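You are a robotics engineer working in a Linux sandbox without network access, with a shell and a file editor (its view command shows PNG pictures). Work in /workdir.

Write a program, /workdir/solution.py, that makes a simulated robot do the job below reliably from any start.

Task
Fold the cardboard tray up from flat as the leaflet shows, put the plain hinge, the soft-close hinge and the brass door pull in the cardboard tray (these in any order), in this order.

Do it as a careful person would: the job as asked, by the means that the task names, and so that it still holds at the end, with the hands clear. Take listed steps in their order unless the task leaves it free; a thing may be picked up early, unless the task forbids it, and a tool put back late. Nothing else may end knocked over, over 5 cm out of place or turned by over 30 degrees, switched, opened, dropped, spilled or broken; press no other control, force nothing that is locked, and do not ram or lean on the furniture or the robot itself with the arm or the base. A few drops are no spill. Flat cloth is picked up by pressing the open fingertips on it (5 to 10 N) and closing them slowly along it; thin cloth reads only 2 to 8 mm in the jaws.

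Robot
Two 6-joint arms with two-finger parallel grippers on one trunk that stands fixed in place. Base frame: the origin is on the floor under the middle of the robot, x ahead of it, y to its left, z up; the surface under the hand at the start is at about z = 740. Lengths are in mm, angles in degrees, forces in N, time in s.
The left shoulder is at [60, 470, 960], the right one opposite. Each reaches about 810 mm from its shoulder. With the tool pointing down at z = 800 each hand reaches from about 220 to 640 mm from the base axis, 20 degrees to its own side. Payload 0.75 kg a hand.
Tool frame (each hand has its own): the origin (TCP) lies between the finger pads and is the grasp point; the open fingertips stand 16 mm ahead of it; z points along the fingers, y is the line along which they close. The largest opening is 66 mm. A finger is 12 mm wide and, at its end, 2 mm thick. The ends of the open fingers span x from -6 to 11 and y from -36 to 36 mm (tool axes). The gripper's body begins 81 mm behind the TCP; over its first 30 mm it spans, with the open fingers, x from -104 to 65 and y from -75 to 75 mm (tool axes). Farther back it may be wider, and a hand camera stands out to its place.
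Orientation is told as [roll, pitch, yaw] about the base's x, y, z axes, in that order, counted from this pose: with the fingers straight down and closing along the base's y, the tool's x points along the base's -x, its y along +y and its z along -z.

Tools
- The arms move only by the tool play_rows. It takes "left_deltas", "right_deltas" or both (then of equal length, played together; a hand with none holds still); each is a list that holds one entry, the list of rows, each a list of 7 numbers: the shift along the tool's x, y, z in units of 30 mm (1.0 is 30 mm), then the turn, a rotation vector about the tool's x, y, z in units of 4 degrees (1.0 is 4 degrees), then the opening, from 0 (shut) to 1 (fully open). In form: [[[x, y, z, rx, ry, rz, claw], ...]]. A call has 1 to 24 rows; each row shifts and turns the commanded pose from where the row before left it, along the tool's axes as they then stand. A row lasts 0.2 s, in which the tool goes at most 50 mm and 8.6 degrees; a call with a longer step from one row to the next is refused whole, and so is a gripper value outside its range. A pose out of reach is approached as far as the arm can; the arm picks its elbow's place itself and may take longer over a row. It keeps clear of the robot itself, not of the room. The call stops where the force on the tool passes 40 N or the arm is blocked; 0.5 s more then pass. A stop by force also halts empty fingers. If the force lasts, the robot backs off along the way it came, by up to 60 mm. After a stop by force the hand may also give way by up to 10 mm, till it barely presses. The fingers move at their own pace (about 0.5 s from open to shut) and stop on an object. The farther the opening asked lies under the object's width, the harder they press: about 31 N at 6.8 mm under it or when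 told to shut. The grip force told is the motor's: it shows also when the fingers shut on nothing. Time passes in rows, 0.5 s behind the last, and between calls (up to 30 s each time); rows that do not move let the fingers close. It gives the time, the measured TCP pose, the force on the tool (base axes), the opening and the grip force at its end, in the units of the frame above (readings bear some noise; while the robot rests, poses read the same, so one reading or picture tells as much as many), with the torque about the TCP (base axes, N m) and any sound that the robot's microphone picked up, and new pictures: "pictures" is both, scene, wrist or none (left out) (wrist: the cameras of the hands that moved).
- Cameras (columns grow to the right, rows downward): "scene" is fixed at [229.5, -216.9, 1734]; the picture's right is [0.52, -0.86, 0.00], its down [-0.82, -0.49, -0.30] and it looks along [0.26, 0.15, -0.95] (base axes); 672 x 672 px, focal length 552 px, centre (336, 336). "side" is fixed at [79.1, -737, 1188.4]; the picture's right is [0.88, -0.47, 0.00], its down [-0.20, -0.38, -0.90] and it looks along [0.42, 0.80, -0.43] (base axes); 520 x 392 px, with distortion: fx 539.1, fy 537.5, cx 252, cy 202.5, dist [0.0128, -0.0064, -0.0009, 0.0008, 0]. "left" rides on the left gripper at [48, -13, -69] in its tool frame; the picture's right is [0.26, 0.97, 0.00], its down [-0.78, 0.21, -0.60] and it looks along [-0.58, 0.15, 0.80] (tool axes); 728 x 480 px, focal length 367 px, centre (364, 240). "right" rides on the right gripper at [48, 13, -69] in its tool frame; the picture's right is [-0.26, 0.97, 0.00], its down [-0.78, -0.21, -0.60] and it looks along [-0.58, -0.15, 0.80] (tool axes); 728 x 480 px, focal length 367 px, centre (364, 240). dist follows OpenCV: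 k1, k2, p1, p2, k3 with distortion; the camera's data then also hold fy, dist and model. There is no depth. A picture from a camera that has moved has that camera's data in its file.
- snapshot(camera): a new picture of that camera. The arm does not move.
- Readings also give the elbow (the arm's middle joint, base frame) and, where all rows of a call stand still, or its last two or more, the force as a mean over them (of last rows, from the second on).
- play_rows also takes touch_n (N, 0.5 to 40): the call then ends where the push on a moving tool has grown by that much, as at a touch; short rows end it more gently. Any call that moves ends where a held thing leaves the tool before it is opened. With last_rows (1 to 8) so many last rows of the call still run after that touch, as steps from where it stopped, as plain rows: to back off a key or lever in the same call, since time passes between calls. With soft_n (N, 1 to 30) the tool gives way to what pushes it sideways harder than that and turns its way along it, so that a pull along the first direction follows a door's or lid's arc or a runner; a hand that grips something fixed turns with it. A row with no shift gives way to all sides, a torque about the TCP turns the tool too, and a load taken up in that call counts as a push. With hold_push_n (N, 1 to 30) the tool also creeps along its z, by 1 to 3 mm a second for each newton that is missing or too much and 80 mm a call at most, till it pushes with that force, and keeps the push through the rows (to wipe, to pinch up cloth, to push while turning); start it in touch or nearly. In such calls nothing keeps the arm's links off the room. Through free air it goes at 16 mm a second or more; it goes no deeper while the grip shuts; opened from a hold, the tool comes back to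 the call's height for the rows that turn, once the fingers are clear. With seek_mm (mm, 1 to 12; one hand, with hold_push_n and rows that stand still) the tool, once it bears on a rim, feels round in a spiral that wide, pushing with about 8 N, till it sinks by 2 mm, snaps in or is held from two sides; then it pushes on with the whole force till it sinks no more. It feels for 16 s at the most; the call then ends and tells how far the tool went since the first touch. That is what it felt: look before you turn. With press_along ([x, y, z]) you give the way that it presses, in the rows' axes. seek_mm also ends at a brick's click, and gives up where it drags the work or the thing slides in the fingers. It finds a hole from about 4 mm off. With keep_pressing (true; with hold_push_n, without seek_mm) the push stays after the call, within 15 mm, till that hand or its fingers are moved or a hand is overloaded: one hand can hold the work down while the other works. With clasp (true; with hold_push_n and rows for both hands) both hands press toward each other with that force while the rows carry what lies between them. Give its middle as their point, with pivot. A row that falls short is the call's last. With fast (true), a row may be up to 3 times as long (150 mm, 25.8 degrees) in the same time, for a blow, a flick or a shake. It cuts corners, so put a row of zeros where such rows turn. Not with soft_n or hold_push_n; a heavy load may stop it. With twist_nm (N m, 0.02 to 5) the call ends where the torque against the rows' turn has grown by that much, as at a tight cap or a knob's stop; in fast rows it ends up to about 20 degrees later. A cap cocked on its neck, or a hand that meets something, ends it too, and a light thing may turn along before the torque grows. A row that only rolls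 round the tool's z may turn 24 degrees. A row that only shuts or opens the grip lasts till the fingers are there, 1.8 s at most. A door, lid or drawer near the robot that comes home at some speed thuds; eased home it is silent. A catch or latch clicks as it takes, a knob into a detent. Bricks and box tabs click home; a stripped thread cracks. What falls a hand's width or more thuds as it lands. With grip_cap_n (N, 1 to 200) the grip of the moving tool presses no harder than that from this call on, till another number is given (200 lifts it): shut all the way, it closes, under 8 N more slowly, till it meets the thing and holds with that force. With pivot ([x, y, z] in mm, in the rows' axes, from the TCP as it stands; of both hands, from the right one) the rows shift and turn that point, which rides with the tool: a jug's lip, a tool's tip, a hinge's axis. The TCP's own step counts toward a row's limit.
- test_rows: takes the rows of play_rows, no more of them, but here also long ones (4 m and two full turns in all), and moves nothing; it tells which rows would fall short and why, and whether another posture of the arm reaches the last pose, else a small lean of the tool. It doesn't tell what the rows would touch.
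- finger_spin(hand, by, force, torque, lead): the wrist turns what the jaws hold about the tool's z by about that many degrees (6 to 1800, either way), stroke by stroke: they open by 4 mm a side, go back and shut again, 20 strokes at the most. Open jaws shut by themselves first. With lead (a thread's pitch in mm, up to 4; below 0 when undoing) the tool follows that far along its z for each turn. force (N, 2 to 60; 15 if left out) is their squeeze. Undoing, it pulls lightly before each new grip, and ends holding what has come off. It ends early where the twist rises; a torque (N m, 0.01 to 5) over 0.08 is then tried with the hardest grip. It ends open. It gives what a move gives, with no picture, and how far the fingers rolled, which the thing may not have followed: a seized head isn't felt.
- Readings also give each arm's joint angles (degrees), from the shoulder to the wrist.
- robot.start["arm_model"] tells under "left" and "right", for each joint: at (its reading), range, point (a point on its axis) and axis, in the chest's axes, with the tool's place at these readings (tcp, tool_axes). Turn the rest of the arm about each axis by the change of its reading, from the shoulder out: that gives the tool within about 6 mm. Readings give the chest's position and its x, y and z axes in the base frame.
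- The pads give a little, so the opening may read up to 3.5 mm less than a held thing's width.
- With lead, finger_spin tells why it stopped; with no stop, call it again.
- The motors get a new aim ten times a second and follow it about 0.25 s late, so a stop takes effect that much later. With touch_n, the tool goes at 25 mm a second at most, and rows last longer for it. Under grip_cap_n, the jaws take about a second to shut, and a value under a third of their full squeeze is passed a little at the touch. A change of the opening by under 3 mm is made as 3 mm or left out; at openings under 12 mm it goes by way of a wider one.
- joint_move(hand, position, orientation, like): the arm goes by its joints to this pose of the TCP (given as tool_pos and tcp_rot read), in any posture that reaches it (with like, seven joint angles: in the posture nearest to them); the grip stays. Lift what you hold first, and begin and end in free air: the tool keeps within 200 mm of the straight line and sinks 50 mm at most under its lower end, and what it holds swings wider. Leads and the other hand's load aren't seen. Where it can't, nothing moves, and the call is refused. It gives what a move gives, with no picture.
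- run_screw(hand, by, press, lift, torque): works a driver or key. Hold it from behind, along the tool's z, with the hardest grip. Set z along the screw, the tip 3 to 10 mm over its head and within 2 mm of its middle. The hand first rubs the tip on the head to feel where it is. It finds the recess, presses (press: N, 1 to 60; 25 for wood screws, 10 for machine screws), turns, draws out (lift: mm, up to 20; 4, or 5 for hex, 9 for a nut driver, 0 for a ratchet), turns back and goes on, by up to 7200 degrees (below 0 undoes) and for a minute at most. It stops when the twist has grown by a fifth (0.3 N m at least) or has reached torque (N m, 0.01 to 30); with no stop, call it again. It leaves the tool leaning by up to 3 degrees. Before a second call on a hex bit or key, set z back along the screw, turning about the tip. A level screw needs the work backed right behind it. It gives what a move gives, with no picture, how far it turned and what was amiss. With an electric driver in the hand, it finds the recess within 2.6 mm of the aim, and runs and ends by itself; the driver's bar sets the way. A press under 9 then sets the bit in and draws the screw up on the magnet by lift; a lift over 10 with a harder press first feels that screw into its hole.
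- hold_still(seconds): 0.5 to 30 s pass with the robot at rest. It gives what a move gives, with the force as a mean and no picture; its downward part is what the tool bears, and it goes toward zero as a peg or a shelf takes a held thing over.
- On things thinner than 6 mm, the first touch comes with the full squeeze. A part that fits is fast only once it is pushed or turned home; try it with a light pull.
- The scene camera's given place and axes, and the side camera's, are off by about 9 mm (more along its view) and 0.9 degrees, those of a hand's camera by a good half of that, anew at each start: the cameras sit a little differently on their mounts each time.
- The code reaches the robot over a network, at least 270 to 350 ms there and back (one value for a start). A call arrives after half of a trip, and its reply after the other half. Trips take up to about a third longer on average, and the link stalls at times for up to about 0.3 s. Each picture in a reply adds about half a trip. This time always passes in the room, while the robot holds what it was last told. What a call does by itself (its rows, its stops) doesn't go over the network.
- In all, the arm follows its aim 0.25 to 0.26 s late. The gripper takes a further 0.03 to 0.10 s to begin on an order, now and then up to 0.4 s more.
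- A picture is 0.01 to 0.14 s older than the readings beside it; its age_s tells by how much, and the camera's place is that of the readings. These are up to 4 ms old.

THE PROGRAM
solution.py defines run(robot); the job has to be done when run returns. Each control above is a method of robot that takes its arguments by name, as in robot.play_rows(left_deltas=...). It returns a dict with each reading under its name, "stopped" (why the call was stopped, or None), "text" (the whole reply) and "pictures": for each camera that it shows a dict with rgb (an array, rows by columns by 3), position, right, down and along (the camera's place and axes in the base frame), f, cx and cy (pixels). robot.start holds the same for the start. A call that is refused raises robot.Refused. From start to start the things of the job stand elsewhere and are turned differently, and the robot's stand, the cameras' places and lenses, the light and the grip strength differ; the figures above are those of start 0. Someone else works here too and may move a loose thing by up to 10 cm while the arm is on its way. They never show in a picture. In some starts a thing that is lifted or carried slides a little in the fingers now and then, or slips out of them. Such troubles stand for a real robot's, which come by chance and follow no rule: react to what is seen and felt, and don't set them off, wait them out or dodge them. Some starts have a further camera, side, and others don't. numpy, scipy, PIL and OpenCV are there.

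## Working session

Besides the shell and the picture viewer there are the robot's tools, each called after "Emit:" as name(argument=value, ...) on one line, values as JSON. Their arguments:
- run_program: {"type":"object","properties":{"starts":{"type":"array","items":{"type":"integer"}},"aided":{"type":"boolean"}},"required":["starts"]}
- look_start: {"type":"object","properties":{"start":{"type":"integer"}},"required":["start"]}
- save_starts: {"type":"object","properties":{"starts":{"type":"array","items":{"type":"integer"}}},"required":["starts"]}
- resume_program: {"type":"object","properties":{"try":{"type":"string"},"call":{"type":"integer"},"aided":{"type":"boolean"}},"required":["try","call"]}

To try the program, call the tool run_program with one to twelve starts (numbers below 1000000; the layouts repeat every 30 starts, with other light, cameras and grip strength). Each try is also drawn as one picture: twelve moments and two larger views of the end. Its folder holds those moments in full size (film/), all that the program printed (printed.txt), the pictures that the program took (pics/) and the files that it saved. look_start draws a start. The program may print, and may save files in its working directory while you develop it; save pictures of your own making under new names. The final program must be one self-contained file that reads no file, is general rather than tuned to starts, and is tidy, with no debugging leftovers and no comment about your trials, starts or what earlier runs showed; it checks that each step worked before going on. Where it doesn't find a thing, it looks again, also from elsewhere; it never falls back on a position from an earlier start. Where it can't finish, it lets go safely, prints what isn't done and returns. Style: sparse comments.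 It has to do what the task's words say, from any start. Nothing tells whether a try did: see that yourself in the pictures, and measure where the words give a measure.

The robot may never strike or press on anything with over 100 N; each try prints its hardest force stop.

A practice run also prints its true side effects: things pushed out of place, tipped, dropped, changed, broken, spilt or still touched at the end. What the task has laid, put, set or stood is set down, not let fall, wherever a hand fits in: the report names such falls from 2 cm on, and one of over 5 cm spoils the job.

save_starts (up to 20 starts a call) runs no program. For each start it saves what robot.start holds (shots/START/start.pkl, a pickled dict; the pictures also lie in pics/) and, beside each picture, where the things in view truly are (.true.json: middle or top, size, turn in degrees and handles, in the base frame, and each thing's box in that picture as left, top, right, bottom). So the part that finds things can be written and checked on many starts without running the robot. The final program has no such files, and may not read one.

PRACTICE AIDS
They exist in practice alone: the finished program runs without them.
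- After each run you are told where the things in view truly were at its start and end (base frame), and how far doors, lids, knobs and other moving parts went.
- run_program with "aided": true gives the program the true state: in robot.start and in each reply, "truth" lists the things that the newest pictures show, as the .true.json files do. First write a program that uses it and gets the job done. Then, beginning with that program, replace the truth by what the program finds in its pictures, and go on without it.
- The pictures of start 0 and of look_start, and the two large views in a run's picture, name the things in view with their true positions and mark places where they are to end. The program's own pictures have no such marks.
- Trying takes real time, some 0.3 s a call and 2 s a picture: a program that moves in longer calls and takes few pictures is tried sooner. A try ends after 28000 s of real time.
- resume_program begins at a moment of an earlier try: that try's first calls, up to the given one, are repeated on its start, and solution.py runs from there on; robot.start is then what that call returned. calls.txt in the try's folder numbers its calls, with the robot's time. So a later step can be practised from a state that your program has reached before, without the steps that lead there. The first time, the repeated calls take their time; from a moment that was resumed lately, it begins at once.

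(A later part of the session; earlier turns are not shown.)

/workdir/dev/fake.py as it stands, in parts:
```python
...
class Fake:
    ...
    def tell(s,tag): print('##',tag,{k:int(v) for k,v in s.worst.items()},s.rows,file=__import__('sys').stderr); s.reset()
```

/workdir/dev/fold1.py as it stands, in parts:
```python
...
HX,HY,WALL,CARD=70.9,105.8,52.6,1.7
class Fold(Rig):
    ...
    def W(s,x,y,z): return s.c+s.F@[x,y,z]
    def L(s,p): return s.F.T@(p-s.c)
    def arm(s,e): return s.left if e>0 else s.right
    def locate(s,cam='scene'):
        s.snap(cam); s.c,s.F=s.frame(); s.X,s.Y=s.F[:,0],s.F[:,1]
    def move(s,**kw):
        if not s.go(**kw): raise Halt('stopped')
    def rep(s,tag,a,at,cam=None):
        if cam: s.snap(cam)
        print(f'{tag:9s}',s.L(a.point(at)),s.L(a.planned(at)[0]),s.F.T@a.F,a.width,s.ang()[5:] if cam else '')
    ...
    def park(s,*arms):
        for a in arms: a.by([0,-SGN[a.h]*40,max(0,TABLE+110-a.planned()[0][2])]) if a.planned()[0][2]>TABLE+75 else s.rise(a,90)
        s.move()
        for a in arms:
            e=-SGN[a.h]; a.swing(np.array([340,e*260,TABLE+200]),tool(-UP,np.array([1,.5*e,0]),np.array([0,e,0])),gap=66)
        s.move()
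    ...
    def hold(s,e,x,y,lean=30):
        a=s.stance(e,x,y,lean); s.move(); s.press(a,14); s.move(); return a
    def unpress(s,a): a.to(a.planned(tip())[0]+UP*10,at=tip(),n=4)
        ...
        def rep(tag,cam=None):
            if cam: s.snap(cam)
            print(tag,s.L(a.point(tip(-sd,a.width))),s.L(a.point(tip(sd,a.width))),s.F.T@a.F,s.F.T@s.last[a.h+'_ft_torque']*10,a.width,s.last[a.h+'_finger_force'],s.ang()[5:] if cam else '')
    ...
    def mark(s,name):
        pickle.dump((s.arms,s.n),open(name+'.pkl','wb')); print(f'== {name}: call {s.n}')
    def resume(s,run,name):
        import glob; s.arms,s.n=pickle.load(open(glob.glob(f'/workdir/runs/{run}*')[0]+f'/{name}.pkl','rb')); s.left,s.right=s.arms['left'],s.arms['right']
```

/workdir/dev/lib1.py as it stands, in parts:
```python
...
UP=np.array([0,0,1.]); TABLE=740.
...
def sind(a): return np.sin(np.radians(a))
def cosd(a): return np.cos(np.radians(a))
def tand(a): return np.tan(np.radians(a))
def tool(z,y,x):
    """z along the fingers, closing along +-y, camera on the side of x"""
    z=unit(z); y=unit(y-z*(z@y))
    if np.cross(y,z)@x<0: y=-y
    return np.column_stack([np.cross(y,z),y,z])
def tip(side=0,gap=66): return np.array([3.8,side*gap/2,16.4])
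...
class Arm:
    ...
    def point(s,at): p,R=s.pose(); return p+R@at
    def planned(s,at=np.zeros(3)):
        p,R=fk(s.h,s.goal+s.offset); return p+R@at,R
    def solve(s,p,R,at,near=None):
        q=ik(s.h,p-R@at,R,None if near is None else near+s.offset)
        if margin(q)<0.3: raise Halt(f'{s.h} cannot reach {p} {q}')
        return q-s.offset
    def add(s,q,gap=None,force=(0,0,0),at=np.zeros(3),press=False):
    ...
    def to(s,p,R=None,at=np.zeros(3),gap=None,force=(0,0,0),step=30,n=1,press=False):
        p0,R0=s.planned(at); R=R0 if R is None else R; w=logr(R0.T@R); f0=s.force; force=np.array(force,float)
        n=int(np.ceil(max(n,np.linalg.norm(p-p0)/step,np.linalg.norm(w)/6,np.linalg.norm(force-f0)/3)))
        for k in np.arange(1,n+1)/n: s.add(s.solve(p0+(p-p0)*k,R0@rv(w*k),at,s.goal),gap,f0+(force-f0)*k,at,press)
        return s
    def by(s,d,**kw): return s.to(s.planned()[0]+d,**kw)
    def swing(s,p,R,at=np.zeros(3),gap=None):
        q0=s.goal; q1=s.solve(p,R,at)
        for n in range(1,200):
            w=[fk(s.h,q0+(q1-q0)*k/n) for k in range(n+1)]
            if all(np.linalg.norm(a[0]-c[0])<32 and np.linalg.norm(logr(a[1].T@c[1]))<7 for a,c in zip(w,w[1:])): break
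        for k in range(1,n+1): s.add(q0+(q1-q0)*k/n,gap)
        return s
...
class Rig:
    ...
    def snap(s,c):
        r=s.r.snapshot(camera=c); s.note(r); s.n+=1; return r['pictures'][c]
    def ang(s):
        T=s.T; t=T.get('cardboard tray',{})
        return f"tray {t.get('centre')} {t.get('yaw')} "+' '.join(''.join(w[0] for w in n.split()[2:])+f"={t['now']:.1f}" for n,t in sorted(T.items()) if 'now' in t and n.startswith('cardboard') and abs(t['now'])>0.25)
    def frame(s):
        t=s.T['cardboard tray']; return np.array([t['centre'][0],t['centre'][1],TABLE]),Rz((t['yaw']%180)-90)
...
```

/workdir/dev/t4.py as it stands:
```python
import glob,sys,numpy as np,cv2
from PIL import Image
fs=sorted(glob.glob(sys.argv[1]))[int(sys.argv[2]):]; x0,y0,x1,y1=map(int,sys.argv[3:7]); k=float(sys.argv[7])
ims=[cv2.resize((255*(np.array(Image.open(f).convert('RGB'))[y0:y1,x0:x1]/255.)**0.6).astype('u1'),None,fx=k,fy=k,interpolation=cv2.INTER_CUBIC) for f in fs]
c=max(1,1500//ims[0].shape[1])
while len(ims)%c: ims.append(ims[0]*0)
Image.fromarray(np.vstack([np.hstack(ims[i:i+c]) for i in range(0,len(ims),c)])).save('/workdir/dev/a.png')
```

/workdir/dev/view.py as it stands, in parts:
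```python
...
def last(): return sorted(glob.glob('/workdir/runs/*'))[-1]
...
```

Emit:
resume_program(try="runs/023_start18", call=10, aided=true)

```text
start 18: the program ran to its end; ended at 136 s after 70 calls; force stops 0; side effects: none; picture: runs/024_start18/film.png
truly, at the start (base frame, mm): cardboard tray middle [444.0, -6.0, 741.0], turned -80.0 degrees; plain hinge middle [343.0, -306.0, 750.0], turned -1.0 degrees; cardboard tray inside top [448.0, -5.0, 742.0], turned -80.0 degrees; soft-close hinge middle [554.0, -272.0, 754.0], turned -169.0 degrees; brass door pull middle [368.0, 429.0, 754.0], turned -5.0 degrees; cardboard tray right front ear middle [374.0, -156.0, 741.0], turned to 0.0 degrees (shut 90.0, open 0.0); cardboard tray right outer wall middle [467.0, -136.0, 741.0], turned to 0.0 degrees (shut 90.0, open 0.0); cardboard tray right wall top middle [472.0, -164.0, 741.0], turned to 0.0 degrees (shut 90.0, open 0.0); cardboard tray left front ear middle [326.0, 110.0, 741.0], turned to 0.0 degrees (shut 90.0, open 0.0); cardboard tray right inner wall middle [477.0, -191.0, 741.0], turned to 0.0 degrees (shut 90.0, open 0.0); cardboard tray left outer wall middle [421.0, 124.0, 741.0], turned to 0.0 degrees (shut 90.0, open 0.0); cardboard tray left wall top middle [416.0, 152.0, 741.0], turned to 0.0 degrees (shut 90.0, open 0.0); cardboard tray front wall middle [349.0, -23.0, 741.0], turned to 0.0 degrees (shut 90.0, open 0.0); cardboard tray left inner wall middle [411.0, 179.0, 741.0], turned to 0.0 degrees (shut 90.0, open 0.0); cardboard tray right back ear middle [562.0, -122.0, 741.0], turned to 0.0 degrees (shut 90.0, open 0.0); cardboard tray left back ear middle [515.0, 144.0, 741.0], turned to 0.0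 degrees (shut 90.0, open 0.0)
truly, at the end (base frame, mm): cardboard tray middle [411.0, -6.0, 741.0], turned -100.0 degrees; plain hinge middle [343.0, -306.0, 750.0], turned -1.0 degrees; cardboard tray inside top [415.0, -7.0, 742.0], turned -100.0 degrees; soft-close hinge middle [554.0, -272.0, 754.0], turned -169.0 degrees; brass door pull middle [368.0, 429.0, 754.0], turned -5.0 degrees; cardboard tray left front ear middle [341.0, 143.0, 741.0], turned to 0.2 degrees (shut 90.0, open 0.0); cardboard tray front wall middle [316.0, 11.0, 741.0], turned to 0.3 degrees (shut 90.0, open 0.0); cardboard tray left outer wall middle [434.0, 124.0, 741.0], turned to 0.0 degrees (shut 90.0, open 0.0); cardboard tray left wall top middle [439.0, 151.0, 741.0], turned to 0.3 degrees (shut 90.0, open 0.0); cardboard tray left inner wall middle [444.0, 179.0, 741.0], turned to -0.0 degrees (shut 90.0, open 0.0); cardboard tray left back ear middle [529.0, 110.0, 741.0], turned to 0.1 degrees (shut 90.0, open 0.0); cardboard tray right inner wall middle [378.0, -192.0, 741.0], turned to -0.1 degrees (shut 90.0, open 0.0); cardboard tray right front ear middle [294.0, -123.0, 741.0], turned to 0.4 degrees (shut 90.0, open 0.0); cardboard tray back wall middle [507.0, -23.0, 741.0], turned to 0.1 degrees (shut 90.0, open 0.0); cardboard tray right wall top middle [383.0, -164.0, 741.0], turned to -0.1 degrees (shut 90.0, open 0.0); cardboard tray right outer wall middle [388.0, -136.0, 741.0], turned to 0.3 degrees (shut 90.0, open 0.0)
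truly, parts that move: cardboard tray right front ear turns from 90 (shut) to 0 (open) degrees: 0 at the start, 0 to 0.5 on the way, 0.4 at the end; cardboard tray right outer wall turns from 90 (shut) to 0 (open) degrees: 0 at the start, 0 to 0.5 on the way, 0.3 at the end; cardboard tray right wall top turns from 90 (shut) to 0 (open) degrees: 0 at the start, -0.1 to 0.2 on the way, -0.1 at the end; cardboard tray left front ear turns from 90 (shut) to 0 (open) degrees: 0 at the start, 0 to 0.2 on the way, 0.2 at the end; cardboard tray right inner wall turns from 90 (shut) to 0 (open) degrees: 0 at the start, -0.1 to 0 on the way, -0.1 at the end; cardboard tray left outer wall turns from 90 (shut) to 0 (open) degrees: 0 at the start, 0 to 0.1 on the way, 0 at the end; cardboard tray left wall top turns from 90 (shut) to 0 (open) degrees: 0 at the start, 0 to 0.5 on the way, 0.3 at the end; cardboard tray front wall turns from 90 (shut) to 0 (open) degrees: 0 at the start, 0 to 13.4 on the way, 0.3 at the end
3.2 20 5 [-0.5 0.1 g65.5 N0.0] [-0.0 0.1 g59.2 N6.5] [2.1 0.1 g46.6 N2.5]
2 20 5 [0.2 0.2 g65.9 N0.1] [0.3 0.2 g57.4 N4.5] [2.7 0.7 g54.4 N1.6] [3.6 0.7 g40.3 N2.5]
3.2 20 8 [-0.3 0.7 g65.5 N0.2] [-0.1 0.7 g61.4 N6.6] [2.3 0.8 g56.2 N8.3] [3.2 0.3 g41.4 N0.9]
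1 20 5 [1.6 0.4 g65.9 N0.0] [1.6 0.4 g57.0 N5.8] [3.4 0.2 g46.2 N2.3]
2.5 23 13 [-0.1 0.3 g65.5 N0.1] [-0.0 0.2 g58.8 N11.9] [2.5 2.8 g58.8 N11.8] [4.3 4.7 g58.8 N11.6] [6.2 6.6 g58.8 N11.8] [8.2 8.5 g58.5 N10.5] [9.9 10.2 g58.5 N10.5] [11.9 12.2 g58.5 N12.6]
```

```bash
cd /workdir && cat > solution.py <<'E'
import sys,os; sys.path.insert(0,'/workdir/dev')
from fold1 import *
def trial(s,side,e,tilt,down,cap):
    a=s.arm(e); s.locate(a.h); n=s.X*side; y=e*80
    R=tool(-UP-n*tand(tilt),s.X,s.Y*e); sd=np.sign(R[:,1]@n); inner=tip(-sd); P=s.W(side*61,y,CARD)
    def st():
        s.snap(a.h); i,o=a.point(tip(-sd,a.width)),a.point(tip(sd,a.width)); c,F=s.frame()
        return f"[{o[2]-i[2]+1.7:.1f} {52.6*sind(s.T['cardboard tray '+('front' if side<0 else 'back')+' wall']['now']):.1f} g{a.width} N{s.last[a.h+'_finger_force']:.0f} x{(i-c)@n:.0f} F{a.F[2]:.0f}]"
    a.swing(P+UP*50,R,inner,gap=66); s.move()
    a.to(P+UP*6,at=inner,step=8); s.move()
    a.to(P+UP*2,at=inner,step=3); s.move(learn=False)
    a.to(P,at=inner,force=-UP*down,press=True); s.move(); out=[st()]
    a.to(P,at=inner,force=-UP*down,press=True,gap=35,n=8); s.move(grip_cap_n=cap); out.append(st())
    at=tip(-sd,a.width); P=a.planned(at)[0]; axis=np.cross(n,UP)
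    for t in (4,10,15,20,25,30,35):
        a.to(P,rv(axis*t)@R,at=at,force=-UP*down,n=3,press=True); s.move(); out.append(st())
        if a.width<45: break
    ok=a.width>45
    a.to(P,at=at,force=-UP*6,press=True); a.to(P,at=at,gap=66,n=2); a.by(UP*50); s.move(grip_cap_n=200)
    s.snap(a.h); print(tilt,down,cap,' '.join(out),s.ang()); return ok
def run(robot):
    b=Fold(robot); b.resume('023','dragged'); b.locate()
    for side,e in ((-1,1),(1,-1)):
        for k in range(3):
            if trial(b,side,e,2.8,25,17): break
        b.park(b.arm(e)); b.mark(f'set{side}')
E
```

```text
(no output)
```

Emit:
resume_program(try="runs/023_start18", call=10, aided=true)

```text
start 18: the program crashed; ended at 58 s after 24 calls; force stops 1, the hardest at 40 N; side effects: fittings is still touched; picture: runs/025_start18/film.png
truly, at the start (base frame, mm): cardboard tray middle [444.0, -6.0, 741.0], turned -80.0 degrees; plain hinge middle [343.0, -306.0, 750.0], turned -1.0 degrees; cardboard tray inside top [448.0, -5.0, 742.0], turned -80.0 degrees; soft-close hinge middle [554.0, -272.0, 754.0], turned -169.0 degrees; brass door pull middle [368.0, 429.0, 754.0], turned -5.0 degrees; cardboard tray right front ear middle [374.0, -156.0, 741.0], turned to 0.0 degrees (shut 90.0, open 0.0); cardboard tray right outer wall middle [467.0, -136.0, 741.0], turned to 0.0 degrees (shut 90.0, open 0.0); cardboard tray right wall top middle [472.0, -164.0, 741.0], turned to 0.0 degrees (shut 90.0, open 0.0); cardboard tray left front ear middle [326.0, 110.0, 741.0], turned to 0.0 degrees (shut 90.0, open 0.0); cardboard tray right inner wall middle [477.0, -191.0, 741.0], turned to 0.0 degrees (shut 90.0, open 0.0); cardboard tray left outer wall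 middle [421.0, 124.0, 741.0], turned to 0.0 degrees (shut 90.0, open 0.0); cardboard tray left wall top middle [416.0, 152.0, 741.0], turned to 0.0 degrees (shut 90.0, open 0.0); cardboard tray front wall middle [349.0, -23.0, 741.0], turned to 0.0 degrees (shut 90.0, open 0.0); cardboard tray left inner wall middle [411.0, 179.0, 741.0], turned to 0.0 degrees (shut 90.0, open 0.0); cardboard tray right back ear middle [562.0, -122.0, 741.0], turned to 0.0 degrees (shut 90.0, open 0.0); cardboard tray left back ear middle [515.0, 144.0, 741.0], turned to 0.0 degrees (shut 90.0, open 0.0)
truly, at the end (base frame, mm): cardboard tray middle [409.0, 3.0, 741.0], turned -98.0 degrees; plain hinge middle [343.0, -306.0, 750.0], turned -1.0 degrees; cardboard tray inside top [413.0, 2.0, 742.0], turned -98.0 degrees; soft-close hinge middle [554.0, -272.0, 754.0], turned -169.0 degrees; brass door pull middle [368.0, 429.0, 754.0], turned -5.0 degrees; cardboard tray left front ear middle [334.0, 150.0, 741.0], turned to 0.1 degrees (shut 90.0, open 0.0); cardboard tray front wall middle [313.0, 17.0, 741.0], turned to 0.2 degrees (shut 90.0, open 0.0); cardboard tray left outer wall middle [428.0, 133.0, 741.0], turned to 0.1 degrees (shut 90.0, open 0.0); cardboard tray left wall top middle [432.0, 161.0, 741.0], turned to 0.5 degrees (shut 90.0, open 0.0); cardboard tray left inner wall middle [436.0, 189.0, 741.0], turned to -0.0 degrees (shut 90.0, open 0.0); cardboard tray left back ear middle [523.0, 123.0, 741.0], turned to 0.1 degrees (shut 90.0, open 0.0); cardboard tray back wall middle [505.0, -11.0, 741.0], turned to 0.1 degrees (shut 90.0, open 0.0); cardboard tray right front ear middle [295.0, -117.0, 741.0], turned to 0.4 degrees (shut 90.0, open 0.0);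 cardboard tray right inner wall middle [382.0, -183.0, 741.0], turned to -0.1 degrees (shut 90.0, open 0.0); cardboard tray right outer wall middle [390.0, -128.0, 741.0], turned to 0.1 degrees (shut 90.0, open 0.0); cardboard tray right wall top middle [386.0, -156.0, 741.0], turned to 0.1 degrees (shut 90.0, open 0.0)
truly, parts that move: cardboard tray right front ear turns from 90 (shut) to 0 (open) degrees: 0 at the start, 0 to 0.4 on the way, 0.4 at the end; cardboard tray right outer wall turns from 90 (shut) to 0 (open) degrees: 0 at the start, 0 to 0.3 on the way, 0.1 at the end; cardboard tray right wall top turns from 90 (shut) to 0 (open) degrees: 0 at the start, 0 to 0.2 on the way, 0.1 at the end; cardboard tray left front ear turns from 90 (shut) to 0 (open) degrees: 0 at the start, 0 to 0.1 on the way, 0.1 at the end; cardboard tray right inner wall turns from 90 (shut) to 0 (open) degrees: 0 at the start, -0.1 to 0 on the way, -0.1 at the end; cardboard tray left outer wall turns from 90 (shut) to 0 (open) degrees: 0 at the start, 0 to 0.1 on the way, 0.1 at the end; cardboard tray left wall top turns from 90 (shut) to 0 (open) degrees: 0 at the start, 0 to 0.5 on the way, 0.5 at the end; cardboard tray front wall turns from 90 (shut) to 0 (open) degrees: 0 at the start, 0 to 9.5 on the way, 0.2 at the end
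2.8 25 17 [-0.0 0.1 g65.5 N0 x62 F25] [0.1 0.1 g58.8 N15 x62 F26] [3.1 3.1 g58.5 N15 x62 F23] [8.6 8.7 g58.5 N16 x63 F25] [8.4 0.2 g35.1 N1 x63 F19] tray [409.0, 2.0, 741.0] -98.0 lwt=0.5 rfe=0.4
STOP stopped in row 1 (left hand): the force on the tool passed its limit at 40 N (the readings
Traceback (most recent call last):
  File "solution.py", line 25, in run
    if trial(b,side,e,2.8,25,17): break
       ~~~~~^^^^^^^^^^^^^^^^^^^^
  File "solution.py", line 13, in trial
    a.to(P,at=inner,force=-UP*down,press=True,gap=35,n=8); s.move(grip_cap_n=cap); out.append(st())
                                                           ~~~~~~^^^^^^^^^^^^^^^^
  File "/workdir/dev/fold1.py", line 12, in move
    if not s.go(**kw): raise Halt('stopped')
                       ^^^^^^^^^^^^^^^^^^^^^
lib1.Halt: stopped
```

```bash
cd /workdir && cat >> dev/fold1.py <<'E'
    def nudge(s,a,o,x,e,length,lean=25,push=4):
        """Parks a's lower finger beyond an edge, lets o shove the card into it and lifts the edge."""
        m=s.Y*e; R=tool(-UP-m*tand(lean),s.Y,-s.X); at=tip(np.sign(R[:,1]@m)); z=2*sind(lean)
        a.swing(s.W(x,e*(length+6),50),R,at,gap=66); a.to(s.W(x,e*(length+6),8),at=at); s.move()
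        a.to(s.W(x,e*(length+6),z),at=at,step=3); s.move(learn=False)
        a.to(a.planned(at)[0],at=at,force=-UP*4,press=True); s.move(); s.rep('park',a,at)
        h=o.point(tip()); p=a.point(at); a.to(p,at=at,force=-UP*4-m*push,press=True,n=4)
        o.to(h+m*(s.L(p)[1]*e-length+1),at=tip(),force=-UP*14+m*(5+push),n=5); s.move(); s.rep('shove',o,tip(),a.h); s.rep('   ',a,at)
        s.c=s.c+m*(s.L(a.point(at))[1]*e-length)
        o.to(o.point(tip()),at=tip(),force=-UP*14+m*push*.5,press=True)
        return R,at
    def ramp(s,side,e):
        a=s.arm(e); m=s.Y*e; n=s.X*side; o=s.hold(-e,0,20)
        R,at=s.nudge(a,o,side*95,e,170.3)
        P=lambda x,v,z:s.W(side*x,e*(103.4+v),z); T=lambda lean:tool(-UP-m*tand(lean),s.Y,-s.X)
        for x,v,z,lean,f in [(95,67,4,25,4),(95,66,9,25,4),(95,63,15,28,3),(97,56,20,35,2),(102,44,18,45,1.5),(108,28,13,52,1),(110,14,8,55,1),(110,4,6,55,1.5),(110,-3,6,55,2)]:
            a.to(P(x,v,z),T(lean),at,force=-m*f,step=4); s.move(); s.rep(f'v {v}',a,at,a.h)
        for t in (15,25,35,45,55,65):
            a.to(P(HX+39*cosd(t)+5*sind(t),-3,39*sind(t)+1),at=at,force=-m*2+1.8*(UP*cosd(t)-n*sind(t)),step=4); s.move(); s.rep(f't {t}',a,at,a.h)
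        a.to(P(125,15,15),at=at,step=8); a.to(P(135,30,30),at=at); s.move(); s.rep('free',a,at,a.h)
        return a,o
E
cat > solution.py <<'E'
import sys,os; sys.path.insert(0,'/workdir/dev')
from fold1 import *
def run(robot):
    b=Fold(robot); b.resume('023','dragged'); b.locate()
    b.ramp(-1,1); b.mark('ramp')
E
cd dev; cat > f1.py <<'E'
from fold1 import *; from fake import *
for tray in [(402,0,-12)]:
    r=Fake(tray=tray); b=Fold(r); b.locate(); b.park(b.left,b.right); r.tell('park')
    for side,e in ((-1,1),(1,-1),(1,1),(-1,-1)):
        a,o=b.ramp(side,e); r.tell('ramp'); b.unpress(o); b.park(a,o)
E
python3 f1.py > /dev/null
```

```text
## park {'margin': 40, 'hands': 147, 'slab': 189, 'xmax': 378, 'low': 260} 12
## ramp {'margin': 22, 'hands': 120, 'slab': 53, 'xmax': 464, 'low': -3} 104
## ramp {'margin': 16, 'hands': 115, 'slab': 56, 'xmax': 564, 'low': -18} 218
## ramp {'margin': 1, 'hands': 99, 'slab': 84, 'xmax': 646, 'low': -9} 337
## ramp {'margin': 6, 'hands': 113, 'slab': 0, 'xmax': 633, 'low': -11} 450
```

Emit:
resume_program(try="runs/023_start18", call=10, aided=true)

```text
start 18: the program ran to its end; ended at 68 s after 40 calls; force stops 0; side effects: fittings is still touched; picture: runs/026_start18/film.png
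truly, at the start (base frame, mm): cardboard tray middle [444.0, -6.0, 741.0], turned -80.0 degrees; plain hinge middle [343.0, -306.0, 750.0], turned -1.0 degrees; cardboard tray inside top [448.0, -5.0, 742.0], turned -80.0 degrees; soft-close hinge middle [554.0, -272.0, 754.0], turned -169.0 degrees; brass door pull middle [368.0, 429.0, 754.0], turned -5.0 degrees; cardboard tray right front ear middle [374.0, -156.0, 741.0], turned to 0.0 degrees (shut 90.0, open 0.0); cardboard tray right outer wall middle [467.0, -136.0, 741.0], turned to 0.0 degrees (shut 90.0, open 0.0); cardboard tray right wall top middle [472.0, -164.0, 741.0], turned to 0.0 degrees (shut 90.0, open 0.0); cardboard tray left front ear middle [326.0, 110.0, 741.0], turned to 0.0 degrees (shut 90.0, open 0.0); cardboard tray right inner wall middle [477.0, -191.0, 741.0], turned to 0.0 degrees (shut 90.0, open 0.0); cardboard tray left outer wall middle [421.0, 124.0, 741.0], turned to 0.0 degrees (shut 90.0, open 0.0); cardboard tray left wall top middle [416.0, 152.0, 741.0], turned to 0.0 degrees (shut 90.0, open 0.0); cardboard tray front wall middle [349.0, -23.0, 741.0], turned to 0.0 degrees (shut 90.0, open 0.0); cardboard tray left inner wall middle [411.0, 179.0, 741.0], turned to 0.0 degrees (shut 90.0, open 0.0); cardboard tray right back ear middle [562.0, -122.0, 741.0], turned to 0.0 degrees (shut 90.0, open 0.0); cardboard tray left back ear middle [515.0, 144.0, 741.0], turned to 0.0 degrees (shut 90.0, open 0.0)
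truly, at the end (base frame, mm): cardboard tray middle [408.0, 4.0, 741.0], turned -97.0 degrees; plain hinge middle [343.0, -306.0, 750.0], turned -1.0 degrees; cardboard tray inside top [412.0, 4.0, 742.0], turned -97.0 degrees; soft-close hinge middle [554.0, -272.0, 754.0], turned -169.0 degrees; brass door pull middle [368.0, 429.0, 754.0], turned -5.0 degrees; cardboard tray left front ear middle [329.0, 150.0, 741.0], turned to 0.8 degrees (shut 90.0, open 0.0); cardboard tray back wall middle [504.0, -7.0, 741.0], turned to 0.1 degrees (shut 90.0, open 0.0); cardboard tray right outer wall middle [392.0, -127.0, 741.0], turned to 0.1 degrees (shut 90.0, open 0.0); cardboard tray front wall middle [311.0, 16.0, 741.0], turned to 0.1 degrees (shut 90.0, open 0.0); cardboard tray right wall top middle [388.0, -155.0, 741.0], turned to 0.2 degrees (shut 90.0, open 0.0); cardboard tray right back ear middle [486.0, -141.0, 741.0], turned to 0.0 degrees (shut 90.0, open 0.0); cardboard tray left outer wall middle [424.0, 135.0, 741.0], turned to 0.0 degrees (shut 90.0, open 0.0); cardboard tray right front ear middle [297.0, -118.0, 741.0], turned to 0.0 degrees (shut 90.0, open 0.0); cardboard tray left wall top middle [427.0, 163.0, 741.0], turned to 0.5 degrees (shut 90.0, open 0.0); cardboard tray left inner wall middle [430.0, 191.0, 741.0], turned to -0.0 degrees (shut 90.0, open 0.0); cardboard tray right inner wall middle [385.0, -183.0, 741.0], turned to -0.0 degrees (shut 90.0, open 0.0)
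truly, parts that move: cardboard tray right front ear turns from 90 (shut) to 0 (open) degrees: 0 at the start, 0 to 0 on the way, 0 at the end; cardboard tray right outer wall turns from 90 (shut) to 0 (open) degrees: 0 at the start, 0 to 0.2 on the way, 0.1 at the end; cardboard tray right wall top turns from 90 (shut) to 0 (open) degrees: 0 at the start, 0 to 0.2 on the way, 0.2 at the end; cardboard tray left front ear turns from 90 (shut) to 0 (open) degrees: 0 at the start, 0 to 0.9 on the way, 0.8 at the end; cardboard tray right inner wall turns from 90 (shut) to 0 (open) degrees: 0 at the start, 0 to 0 on the way, -0 at the end; cardboard tray left outer wall turns from 90 (shut) to 0 (open) degrees: 0 at the start, 0 to 0 on the way, 0 at the end; cardboard tray left wall top turns from 90 (shut) to 0 (open) degrees: 0 at the start, 0 to 0.5 on the way, 0.5 at the end; cardboard tray front wall turns from 90 (shut) to 0 (open) degrees: 0 at the start, 0 to 0.1 on the way, 0.1 at the end
park      [-95.  173.8   1.1] [-95.  176.3   0.8] [ 1.7 -2.   3.4] 65.5 
shove     [  0.7 -20.    2.5] [  0.8 -20.    2.4] [ -2.2 -17.3  18.7] 0.0 [409.0, 6.0, 741.0] -98.0 lwt=0.5
          [-95.4 173.2   1.2] [-95.  173.8   1.1] [-2.   8.1  1.3] 65.9 
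v 67      [-97.7 168.2   1.8] [-95.  170.4   4. ] [ 0.5  6.9 -5.8] 65.9 [408.0, 5.0, 741.0] -97.0 lfe=0.5 lwt=0.5
v 66      [-103.3  153.3    9.6] [-95.  169.4   9. ] [-0.3 -1.  -5.3] 65.9 [408.0, 4.0, 741.0] -97.0 lfe=0.9 lwt=0.5
v 63      [-101.   154.3   16.4] [-95.  166.4  15. ] [ 5.2 -3.7 -5.7] 65.9 [408.0, 4.0, 741.0] -97.0 lfe=0.9 lwt=0.5
v 56      [-100.3  151.6   22. ] [-97.  159.4  20. ] [ 7.  -3.5 -4.9] 65.9 [408.0, 4.0, 741.0] -97.0 lfe=0.9 lwt=0.5
v 44      [-103.2  142.2   19.3] [-102.   147.4   18. ] [ 2.3 -1.2  2.8] 65.9 [408.0, 4.0, 741.0] -97.0 lfe=0.9 lwt=0.5
v 28      [-110.1  128.2   13.5] [-108.   131.4   13. ] [ 2.5 -2.   2.9] 65.9 [408.0, 4.0, 741.0] -97.0 lfe=0.9 lwt=0.5
v 14      [-112.   113.2    9.4] [-110.   117.4    8. ] [-6.2  1.9  4.5] 65.9 [408.0, 4.0, 741.0] -97.0 lfe=0.9 lwt=0.5
v 4       [-112.4  102.5    6.6] [-110.   107.4    6. ] [-5.4  3.   3.9] 65.9 [408.0, 4.0, 741.0] -97.0 lfe=0.9 lwt=0.5
v -3      [-113.1   94.3    6. ] [-110.   100.4    6. ] [-4.7  3.6  4.8] 65.9 [408.0, 4.0, 741.0] -97.0 lfe=0.9 lwt=0.5
t 15      [-111.5   92.9   12.7] [-109.9  100.4   11.1] [ 6.1 -2.9 -7.4] 65.9 [408.0, 4.0, 741.0] -97.0 lfe=0.9 lwt=0.5
t 25      [-109.8   93.8   19.3] [-108.4  100.4   17.5] [ 0.6  0.5 -5.9] 65.9 [408.0, 4.0, 741.0] -97.0 lfe=0.9 lwt=0.5
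t 35      [-104.7   95.5   25.4] [-105.7  100.4   23.4] [-1.6  0.8 -6.1] 65.9 [408.0, 4.0, 741.0] -97.0 lfe=0.8 lwt=0.5
t 45      [-100.2   95.2   32.5] [-102.   100.4   28.6] [-1.1  0.7 -6.3] 65.9 [408.0, 4.0, 741.0] -97.0 lfe=0.8 lwt=0.5
t 55      [-96.   95.5  35.2] [-97.4 100.4  32.9] [-0.9 -0.9 -5.5] 65.9 [408.0, 4.0, 741.0] -97.0 lfe=0.8 lwt=0.5
t 65      [-88.3  96.7  39.2] [-91.9 100.4  36.3] [-1.9  0.2 -5.4] 65.9 [408.0, 4.0, 741.0] -97.0 lfe=0.8 lwt=0.5
free      [-134.6  134.2   30.7] [-135.   133.4   30. ] [ 5. -2. -6.] 65.9 [408.0, 4.0, 741.0] -97.0 lfe=0.8 lwt=0.5
== ramp: call 50
```

```bash
cd /workdir; sed -n 3,40p runs/012_start18/solution.py | cut -c1-200; cut -c1-170 runs/012_start18/printed.txt | head -24; echo; cut -c1-150 runs/007_start18/printed.txt | head -16; python3 dev/t4.py 'runs/026_start18/pics/0[2-3]*_left.png' 0 380 120 600 280 2.2; ls runs/026_start18/pics | grep png | head -6
```

```text
np.set_printoptions(precision=1,suppress=True)
def run(robot):
    b=Bot(robot); L=pickle.load(open('/workdir/runs/007_start18/log.pkl','rb')); b.cmd=L[-1]['cmd']; b.snap('scene')
    c,F=b.frame(); X,Y=F[:,0],F[:,1]; Z=np.array([0,0,1.])
    W=lambda x,y,z: c+F@[x,y,z]
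    RR=tool(lean(Y,35),Y)
    tip=np.array([2,-33,16.])
    def rep(tag,cam='side'):
        b.snap(cam); p,R=b.read('right'); print(tag,np.round(F.T@(p+R@tip-c)),b.last['right_ft_force'],b.ang()[33:])
    def arc(a,r=53,f=3,y0=-160):
        d=-Y*np.cos(np.radians(a))+Z*np.sin(np.radians(a))
        return aim('right',W(0,y0,1)+d*r+Z*4,RR,-d*f,tip)
    for a in (35,50,65):
        b.go('right',*arc(a),n=3); rep(f'arc {a}')
    b.go('right',*aim('right',W(0,-235,60),RR,(0,0,0),tip),n=3); rep('free')
    robot.hold_still(seconds=5); rep('wait')
    b.go('right',*aim('right',W(0,-235,4),RR,(0,0,0),tip),n=3)
    b.go('right',*aim('right',W(0,-185,4),RR,(0,0,0),tip),n=5); rep('under')
    b.go('right',*aim('right',W(0,-145,4),RR,(0,0,0),tip),n=5); rep('under')
    b.save()
arc 35 [   0. -208.   26.] [2.9, -4.6, -5.4] -80.0 tilt 0 riw=13 row=2 rwt=13
arc 50 [   0. -201.   34.] [2.9, -3.9, -4.2] -80.0 tilt 0 riw=21 rwt=19
arc 65 [  -0. -194.   41.] [-0.9, -5.7, -1.3] -80.0 tilt 0 riw=32 rwt=19
free [   1. -232.   51.] [8.3, 3.3, -5.2] -80.0 tilt 0 riw=11 rwt=4
wait [   1. -232.   51.] [8.3, 3.3, -5.2] -80.0 tilt 0 riw=11 rwt=4
under [  -1. -187.    5.] [-7.7, -4.5, 3.6] -80.0 tilt 0 riw=17 row=3 rwt=10
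under [   3. -153.    5.] [-8.4, -6.9, 3.1] -80.0 tilt 0 riw=20 row=16 rwt=13

hold n=2 | l p=[431.1  46.8 761.6] err=[-0.9 -0.8  4.6] F=[-3.8, 3.6, 3.1]
hold n=3 | l p=[430.3  48.3 756.9] err=[ 4.5 -6.6 13.4] F=[-2.3, 1.9, 10.5]
hold n=4 | l p=[430.4  48.5 756.8] err=[ 11.  -14.   26.4] F=[-1.0, 2.2, 16.6]
down tip [  -1.9 -222.6    0.8] [-8.9, -3.3, 3.1]    tray [444.0, -6.0, 741.0] yaw -80.0 tilt 0 
down tip [  -1.5 -222.8    0.5] [-7.0, -1.9, 5.6]    tray [444.0, -6.0, 741.0] yaw -80.0 tilt 0 
slide tip [  -1.8 -218.3    0.6] [-6.8, -5.2, 4.3]    tray [444.0, -6.0, 741.0] yaw -80.0 tilt 0 
slide tip [   0.  -212.7    1.1] [-6.1, -7.2, 4.4]    tray [444.0, -6.0, 741.0] yaw -80.0 tilt 0 
slide tip [   0.2 -212.6    1.1] [-7.4, -9.5, 6.1]    tray [444.0, -6.0, 741.0] yaw -80.0 tilt 0 
slide tip [   0.1 -212.8    1.2] [-3.0, -11.2, 3.7]    tray [444.0, -6.0, 741.0] yaw -80.0 tilt 0 
slide tip [   1.5 -211.8    1.6] [-0.5, -13.1, 3.3]    tray [444.0, -5.0, 741.0] yaw -80.0 tilt 0 
lift tip [   1.5 -211.7    1.7] [-1.8, -7.1, 1.7]    tray [444.0, -4.0, 741.0] yaw -80.0 tilt 0 
lift tip [   1.5 -211.7    1.7] [0.5, -5.4, -1.1]    tray [444.0, -4.0, 741.0] yaw -80.0 tilt 0 
lift tip [   1.4 -211.7    2. ] [2.7, -5.0, -4.2]    tray [444.0, -4.0, 741.0] yaw -80.0 tilt 0 
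lift tip [   1.1 -211.4    2.8] [5.9, -3.3, -5.7]    tray [444.0, -4.0, 741.0] yaw -80.0 tilt 0 riw=1 rwt=1
lift tip [   0.8 -211.5    4.3] [3.2, -4.9, -5.9]    tray [444.0, -4.0, 741.0] yaw -80.0 tilt 0 riw=1 rwt=1
lift tip [   0.7 -211.1    8.3] [2.5, -5.7, -4.5]    tray [444.0, -4.0, 741.0] yaw -80.0 tilt 0 riw=3 rwt=3
014_scene.png
015_scene.png
024_left.png
026_left.png
029_left.png
031_left.png
```

View /workdir/dev/a.png

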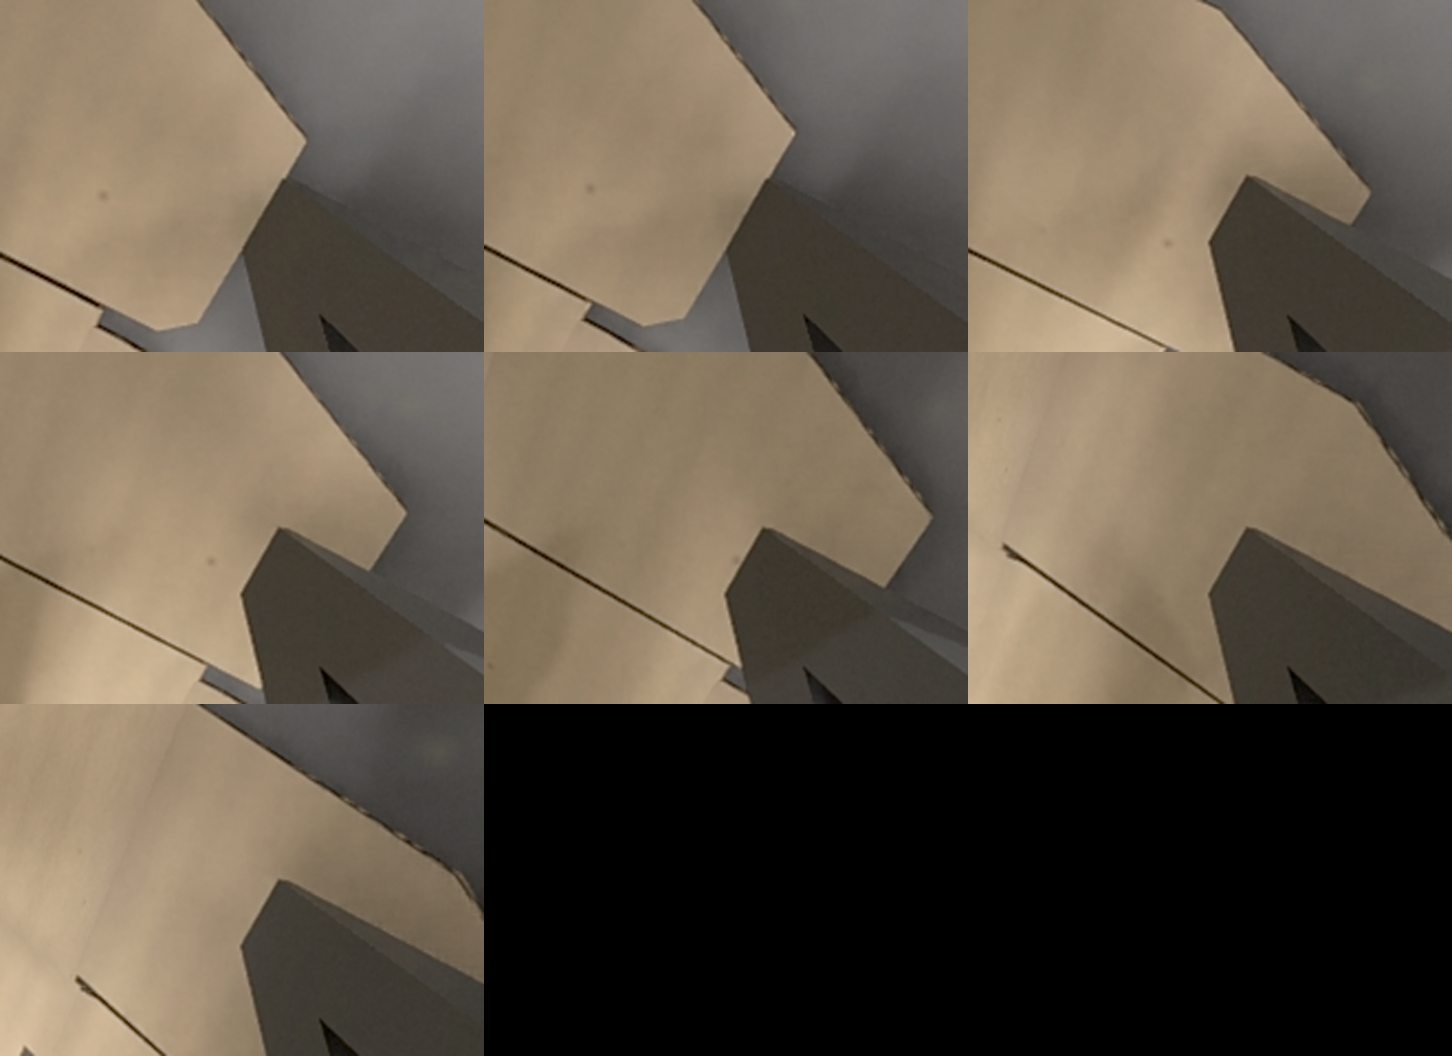

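```bash
cd /workdir && cat > solution.py <<'E'
import sys,os; sys.path.insert(0,'/workdir/dev')
from fold1 import *
def trial(s,a,o,spot,m,names,lean,push,step=.5):
    s.locate(a.h); E=s.W(*spot,0); m=s.F@m; R=tool(-UP-m*tand(lean),m,s.Y if abs(m@s.X)>.5 else -s.X); at=tip(np.sign(R[:,1]@m)); z=2*sind(lean)
    def st():
        s.snap(a.h); c,F=s.frame(); p=a.point(at)
        return f"[{(p-c)@m-np.abs(s.F.T@m)[:2]@np.abs(spot):.0f} z{p[2]-740:.1f} c{sum(r*sind(s.T['cardboard tray '+n]['now']) for n,r in names):.1f} F{a.F@m:.0f}]"
    a.swing(E+m*6+UP*20,R,at,gap=66); a.to(E+m*6+UP*7,at=at); s.move()
    a.to(E+m*6+UP*z,at=at,step=3); s.move(learn=False)
    a.to(a.planned(at)[0],at=at,force=-UP*5,press=True); s.move()
    h=o.point(tip()); p=a.point(at); a.to(p,at=at,force=-UP*5-m*push,press=True,n=5)
    o.to(h+m*((p-E)@m+1),at=tip(),force=-UP*14+m*(4+push),n=5); s.move(); out=[st()]
    o.to(o.point(tip()),at=tip(),force=-UP*14+m*push*.7,press=True); p=a.point(at)
    a.to(p,at=at,force=-UP*1-m*push,press=True,n=2)
    for dz in (2,4,7,11):
        a.to(p+UP*dz-m*dz*dz/105,at=at,force=-m*push,step=step); s.move(); out.append(st())
        if (a.point(at)-p)@m<-8: break
    q=a.point(at); a.to(q+UP*3,at=at,n=3); o.to(o.point(tip()),at=tip(),force=-UP*14,press=True); a.to(E+m*10+UP*25,at=at); s.move()
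    print(lean,push,' '.join(out))
def run(robot):
    b=Fold(robot); b.resume('023','dragged'); b.locate(); o=b.hold(-1,0,50); a=b.left
    for lean,push in [(4,4),(15,4),(30,4),(4,7),(15,7),(30,7)]: trial(b,a,o,(-95,170.3),(0,1,0),[('left front ear',67)],lean,push)
    for lean,push in [(4,7),(15,7),(30,7),(4,4),(15,4)]: trial(b,a,o,(-123.5,75),(-1,0,0),[('front wall',52.6)],lean,push)
E
```

```text
(no output)
```

Emit:
resume_program(try="runs/023_start18", call=10, aided=true)

```text
start 18: the program ran to its end; ended at 197 s after 130 calls; force stops 0; side effects: fittings is still touched; picture: runs/027_start18/film.png
truly, at the start (base frame, mm): cardboard tray middle [444.0, -6.0, 741.0], turned -80.0 degrees; plain hinge middle [343.0, -306.0, 750.0], turned -1.0 degrees; cardboard tray inside top [448.0, -5.0, 742.0], turned -80.0 degrees; soft-close hinge middle [554.0, -272.0, 754.0], turned -169.0 degrees; brass door pull middle [368.0, 429.0, 754.0], turned -5.0 degrees; cardboard tray right front ear middle [374.0, -156.0, 741.0], turned to 0.0 degrees (shut 90.0, open 0.0); cardboard tray right outer wall middle [467.0, -136.0, 741.0], turned to 0.0 degrees (shut 90.0, open 0.0); cardboard tray right wall top middle [472.0, -164.0, 741.0], turned to 0.0 degrees (shut 90.0, open 0.0); cardboard tray left front ear middle [326.0, 110.0, 741.0], turned to 0.0 degrees (shut 90.0, open 0.0); cardboard tray right inner wall middle [477.0, -191.0, 741.0], turned to 0.0 degrees (shut 90.0, open 0.0); cardboard tray left outer wall middle [421.0, 124.0, 741.0], turned to 0.0 degrees (shut 90.0, open 0.0); cardboard tray left wall top middle [416.0, 152.0, 741.0], turned to 0.0 degrees (shut 90.0, open 0.0); cardboard tray front wall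 middle [349.0, -23.0, 741.0], turned to 0.0 degrees (shut 90.0, open 0.0); cardboard tray left inner wall middle [411.0, 179.0, 741.0], turned to 0.0 degrees (shut 90.0, open 0.0); cardboard tray right back ear middle [562.0, -122.0, 741.0], turned to 0.0 degrees (shut 90.0, open 0.0); cardboard tray left back ear middle [515.0, 144.0, 741.0], turned to 0.0 degrees (shut 90.0, open 0.0)
truly, at the end (base frame, mm): cardboard tray middle [456.0, -48.0, 741.0], turned -108.0 degrees; plain hinge middle [343.0, -306.0, 750.0], turned -1.0 degrees; cardboard tray inside top [460.0, -49.0, 742.0], turned -108.0 degrees; soft-close hinge middle [554.0, -272.0, 754.0], turned -169.0 degrees; brass door pull middle [368.0, 429.0, 754.0], turned -5.0 degrees; cardboard tray front wall middle [364.0, -17.0, 741.0], turned to 0.2 degrees (shut 90.0, open 0.0); cardboard tray left front ear middle [408.0, 110.0, 741.0], turned to 0.6 degrees (shut 90.0, open 0.0); cardboard tray right outer wall middle [414.0, -173.0, 741.0], turned to 0.0 degrees (shut 90.0, open 0.0); cardboard tray back wall middle [548.0, -79.0, 741.0], turned to 0.3 degrees (shut 90.0, open 0.0); cardboard tray right front ear middle [323.0, -146.0, 742.0], turned to 0.9 degrees (shut 90.0, open 0.0); cardboard tray left outer wall middle [498.0, 77.0, 741.0], turned to 0.1 degrees (shut 90.0, open 0.0); cardboard tray right wall top middle [405.0, -200.0, 741.0], turned to 0.2 degrees (shut 90.0, open 0.0); cardboard tray left wall top middle [507.0, 104.0, 741.0], turned to 0.2 degrees (shut 90.0, open 0.0); cardboard tray left inner wall middle [515.0, 131.0, 741.0], turned to -0.0 degrees (shut 90.0, open 0.0); cardboard tray right back ear middle [504.0, -206.0, 741.0], turned to 0.1 degrees (shut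 90.0, open 0.0); cardboard tray right inner wall middle [397.0, -226.0, 741.0], turned to -0.0 degrees (shut 90.0, open 0.0)
truly, parts that move: cardboard tray right front ear turns from 90 (shut) to 0 (open) degrees: 0 at the start, 0 to 1.1 on the way, 0.9 at the end; cardboard tray right outer wall turns from 90 (shut) to 0 (open) degrees: 0 at the start, 0 to 0.3 on the way, 0 at the end; cardboard tray right wall top turns from 90 (shut) to 0 (open) degrees: 0 at the start, 0 to 0.2 on the way, 0.2 at the end; cardboard tray left front ear turns from 90 (shut) to 0 (open) degrees: 0 at the start, 0 to 10.1 on the way, 0.6 at the end; cardboard tray right inner wall turns from 90 (shut) to 0 (open) degrees: 0 at the start, 0 to 0 on the way, -0 at the end; cardboard tray left outer wall turns from 90 (shut) to 0 (open) degrees: 0 at the start, 0 to 0.5 on the way, 0.1 at the end; cardboard tray left wall top turns from 90 (shut) to 0 (open) degrees: 0 at the start, 0 to 0.5 on the way, 0.2 at the end; cardboard tray front wall turns from 90 (shut) to 0 (open) degrees: 0 at the start, 0 to 0.4 on the way, 0.2 at the end
4 4 [1 z0.4 c0.0 F11] [-0 z0.7 c0.4 F6] [-1 z1.4 c1.1 F4] [-1 z4.2 c4.1 F5] [-1 z8.8 c8.6 F8]
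15 4 [-2 z1.1 c0.1 F6] [-3 z1.2 c0.4 F4] [-3 z3.7 c2.9 F6] [-4 z7.2 c6.7 F7] [-5 z10.0 c9.4 F7]
30 4 [1 z1.4 c0.1 F7] [-1 z1.9 c0.7 F6] [-1 z2.9 c1.6 F4] [-2 z6.2 c5.1 F5] [-13 z13.1 c0.8 F0]
4 7 [2 z0.4 c0.7 F12] [-3 z0.9 c1.2 F8]
15 7 [1 z1.0 c1.3 F13] [-3 z1.7 c2.1 F9] [-3 z2.1 c2.6 F4] [-4 z5.8 c6.4 F7] [-4 z10.9 c11.7 F8]
30 7 [-4 z1.4 c0.1 F7] [-5 z3.4 c1.9 F7] [-5 z5.0 c3.4 F7] [-17 z12.7 c1.2 F-1]
  > right hand out of reach, approached as far as the arm can: row 3 (row 3: the arm would meet the other arm; short by 5.0 mm and 0.0 degrees)
4 7 [-3 z0.2 c0.0 F11] [-8 z0.6 c0.2 F4]
15 7 [-6 z0.9 c0.0 F4] [-30 z4.0 c0.0 F-0]
30 7 [-4 z2.5 c0.0 F5] [-28 z7.1 c0.0 F0]
4 4 [-2 z0.4 c0.2 F5] [-6 z1.3 c0.0 F1]
15 4 [-3 z1.3 c0.0 F0] [-12 z5.1 c0.0 F-5]
```

```bash
cd /workdir && cat >> dev/fold1.py <<'E'
    def peel(s,a,o,x,e,length,radius,top,lean=12,push=4.5):
        """Parks a's lower finger beyond a flap's end, lets o shove the card into it and bends the flap up."""
        m=s.Y*e; R=tool(-UP-m*tand(lean),s.Y,-s.X); at=tip(np.sign(R[:,1]@m)); E=s.W(x,e*length,0)
        a.swing(E+m*6+UP*60,R,at,gap=66); a.to(E+m*6+UP*7,at=at); s.move()
        a.to(E+m*6+UP*.4,at=at,step=3); s.move(learn=False)
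        a.to(a.planned(at)[0],at=at,force=-UP*5,press=True); s.move()
        h=o.point(tip()); p=a.point(at); a.to(p,at=at,force=-UP*5-m*push,press=True,n=5)
        o.to(h+m*((p-E)@m+1),at=tip(),force=-UP*14+m*(4+push),n=5); s.move(); s.rep('shove',a,at,a.h)
        p=a.point(at); s.c=s.c+m*((p-E)@m)
        o.to(o.point(tip()),at=tip(),force=-UP*14+m*push*.8,press=True); a.to(p,at=at,force=-UP-m*push,press=True,n=2)
        t=0
        while t<top:
            t+=np.degrees(np.interp(t,[0,8,20],[.5,.8,2])/radius); d=m*cosd(t)+UP*sind(t)
            a.add(a.solve(p+(d-m)*radius,R,at,a.goal),None,-d*push*np.interp(t,[20,top],[1,.7]),at)
            if s.verbose and len(a.way)==14: s.move(); s.rep(f'peel {t:.0f}',a,at,a.h)
        if a.way: s.move()
        s.rep('top',a,at,a.h)
        o.to(o.point(tip()),at=tip(),force=-UP*14,press=True); q=a.point(at); a.to(q+UP*4,at=at,n=3); a.to(E+m*15+UP*(q[2]-TABLE+8),at=at); s.move(); s.rep('free',a,at,a.h)
    def ramp(s,side,e,lean=45):
        a=s.arm(e); m=s.Y*e; n=s.X*side; o=s.hold(-e,0,20)
        s.peel(a,o,side*95,e,170.3,67,38)
        R=tool(-UP-m*tand(lean),s.Y,-s.X); at=tip(np.sign(R[:,1]@m)); P=lambda x,v,z:s.W(side*x,e*(103.4+v),z)
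        a.to(P(98,82,30),R,at); a.to(P(98,80,5),at=at,step=10); s.move(); s.rep('low',a,at)
        for x,v,z,f in [(98,55,5,0),(106,25,4.5,.5),(109,4,4,1.5)]:
            a.to(P(x,v,z),at=at,force=-m*f,step=6); s.move(); s.rep(f'v {v}',a,at,a.h)
        for t in (15,25,35,45,55):
            a.to(P(HX+38*cosd(t)+5*sind(t),3,38*sind(t)+1),at=at,force=-m*2+1.4*(UP*cosd(t)-n*sind(t)),step=3); s.move(); s.rep(f't {t}',a,at,a.h)
        a.to(P(120,10,14),at=at,step=8); a.to(P(150,30,25),at=at); a.by(UP*50); s.move(); s.rep('free',a,at,a.h)
        return a,o
E
cat > solution.py <<'E'
import sys,os; sys.path.insert(0,'/workdir/dev')
from fold1 import *
def run(robot):
    b=Fold(robot); b.resume('023','dragged'); b.locate()
    for side,e in ((-1,1),(1,-1)):
        a,o=b.ramp(side,e); b.unpress(o); b.park(a,o); b.locate(); b.mark(f'ramp{side}')
E
cd dev; python3 f1.py > /dev/null
```

```text
## park {'margin': 40, 'hands': 147, 'slab': 189, 'xmax': 378, 'low': 260} 12
## ramp {'margin': 21, 'hands': 86, 'slab': 35, 'xmax': 464, 'low': -19} 145
## ramp {'margin': 16, 'hands': 80, 'slab': 49, 'xmax': 579, 'low': -38} 301
Traceback (most recent call last):
  File "/workdir/dev/f1.py", line 5, in <module>
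    a,o=b.ramp(side,e); r.tell('ramp'); b.unpress(o); b.park(a,o)
        ~~~~~~^^^^^^^^
  File "/workdir/dev/fold1.py", line 152, in ramp
    a.to(P(120,10,14),at=at,step=8); a.to(P(150,30,25),at=at); a.by(UP*50); s.move(); s.rep('free',a,at,a.h)
                                     ~~~~^^^^^^^^^^^^^^^^^^^^
  File "/workdir/dev/lib1.py", line 49, in to
    for k in np.arange(1,n+1)/n: s.add(s.solve(p0+(p-p0)*k,R0@rv(w*k),at,s.goal),gap,f0+(force-f0)*k,at,press)
                                       ~~~~~~~^^^^^^^^^^^^^^^^^^^^^^^^^^^^^^^^^^
  File "/workdir/dev/lib1.py", line 35, in solve
    if margin(q)<0.3: raise Halt(f'{s.h} cannot reach {p} {q}')
                      ^^^^^^^^^^^^^^^^^^^^^^^^^^^^^^^^^^^^^^^^^
lib1.Halt: left cannot reach [552.8  60.2 759.5] [28.5 70.7 32.2 46.4 69.4  2.3]
```

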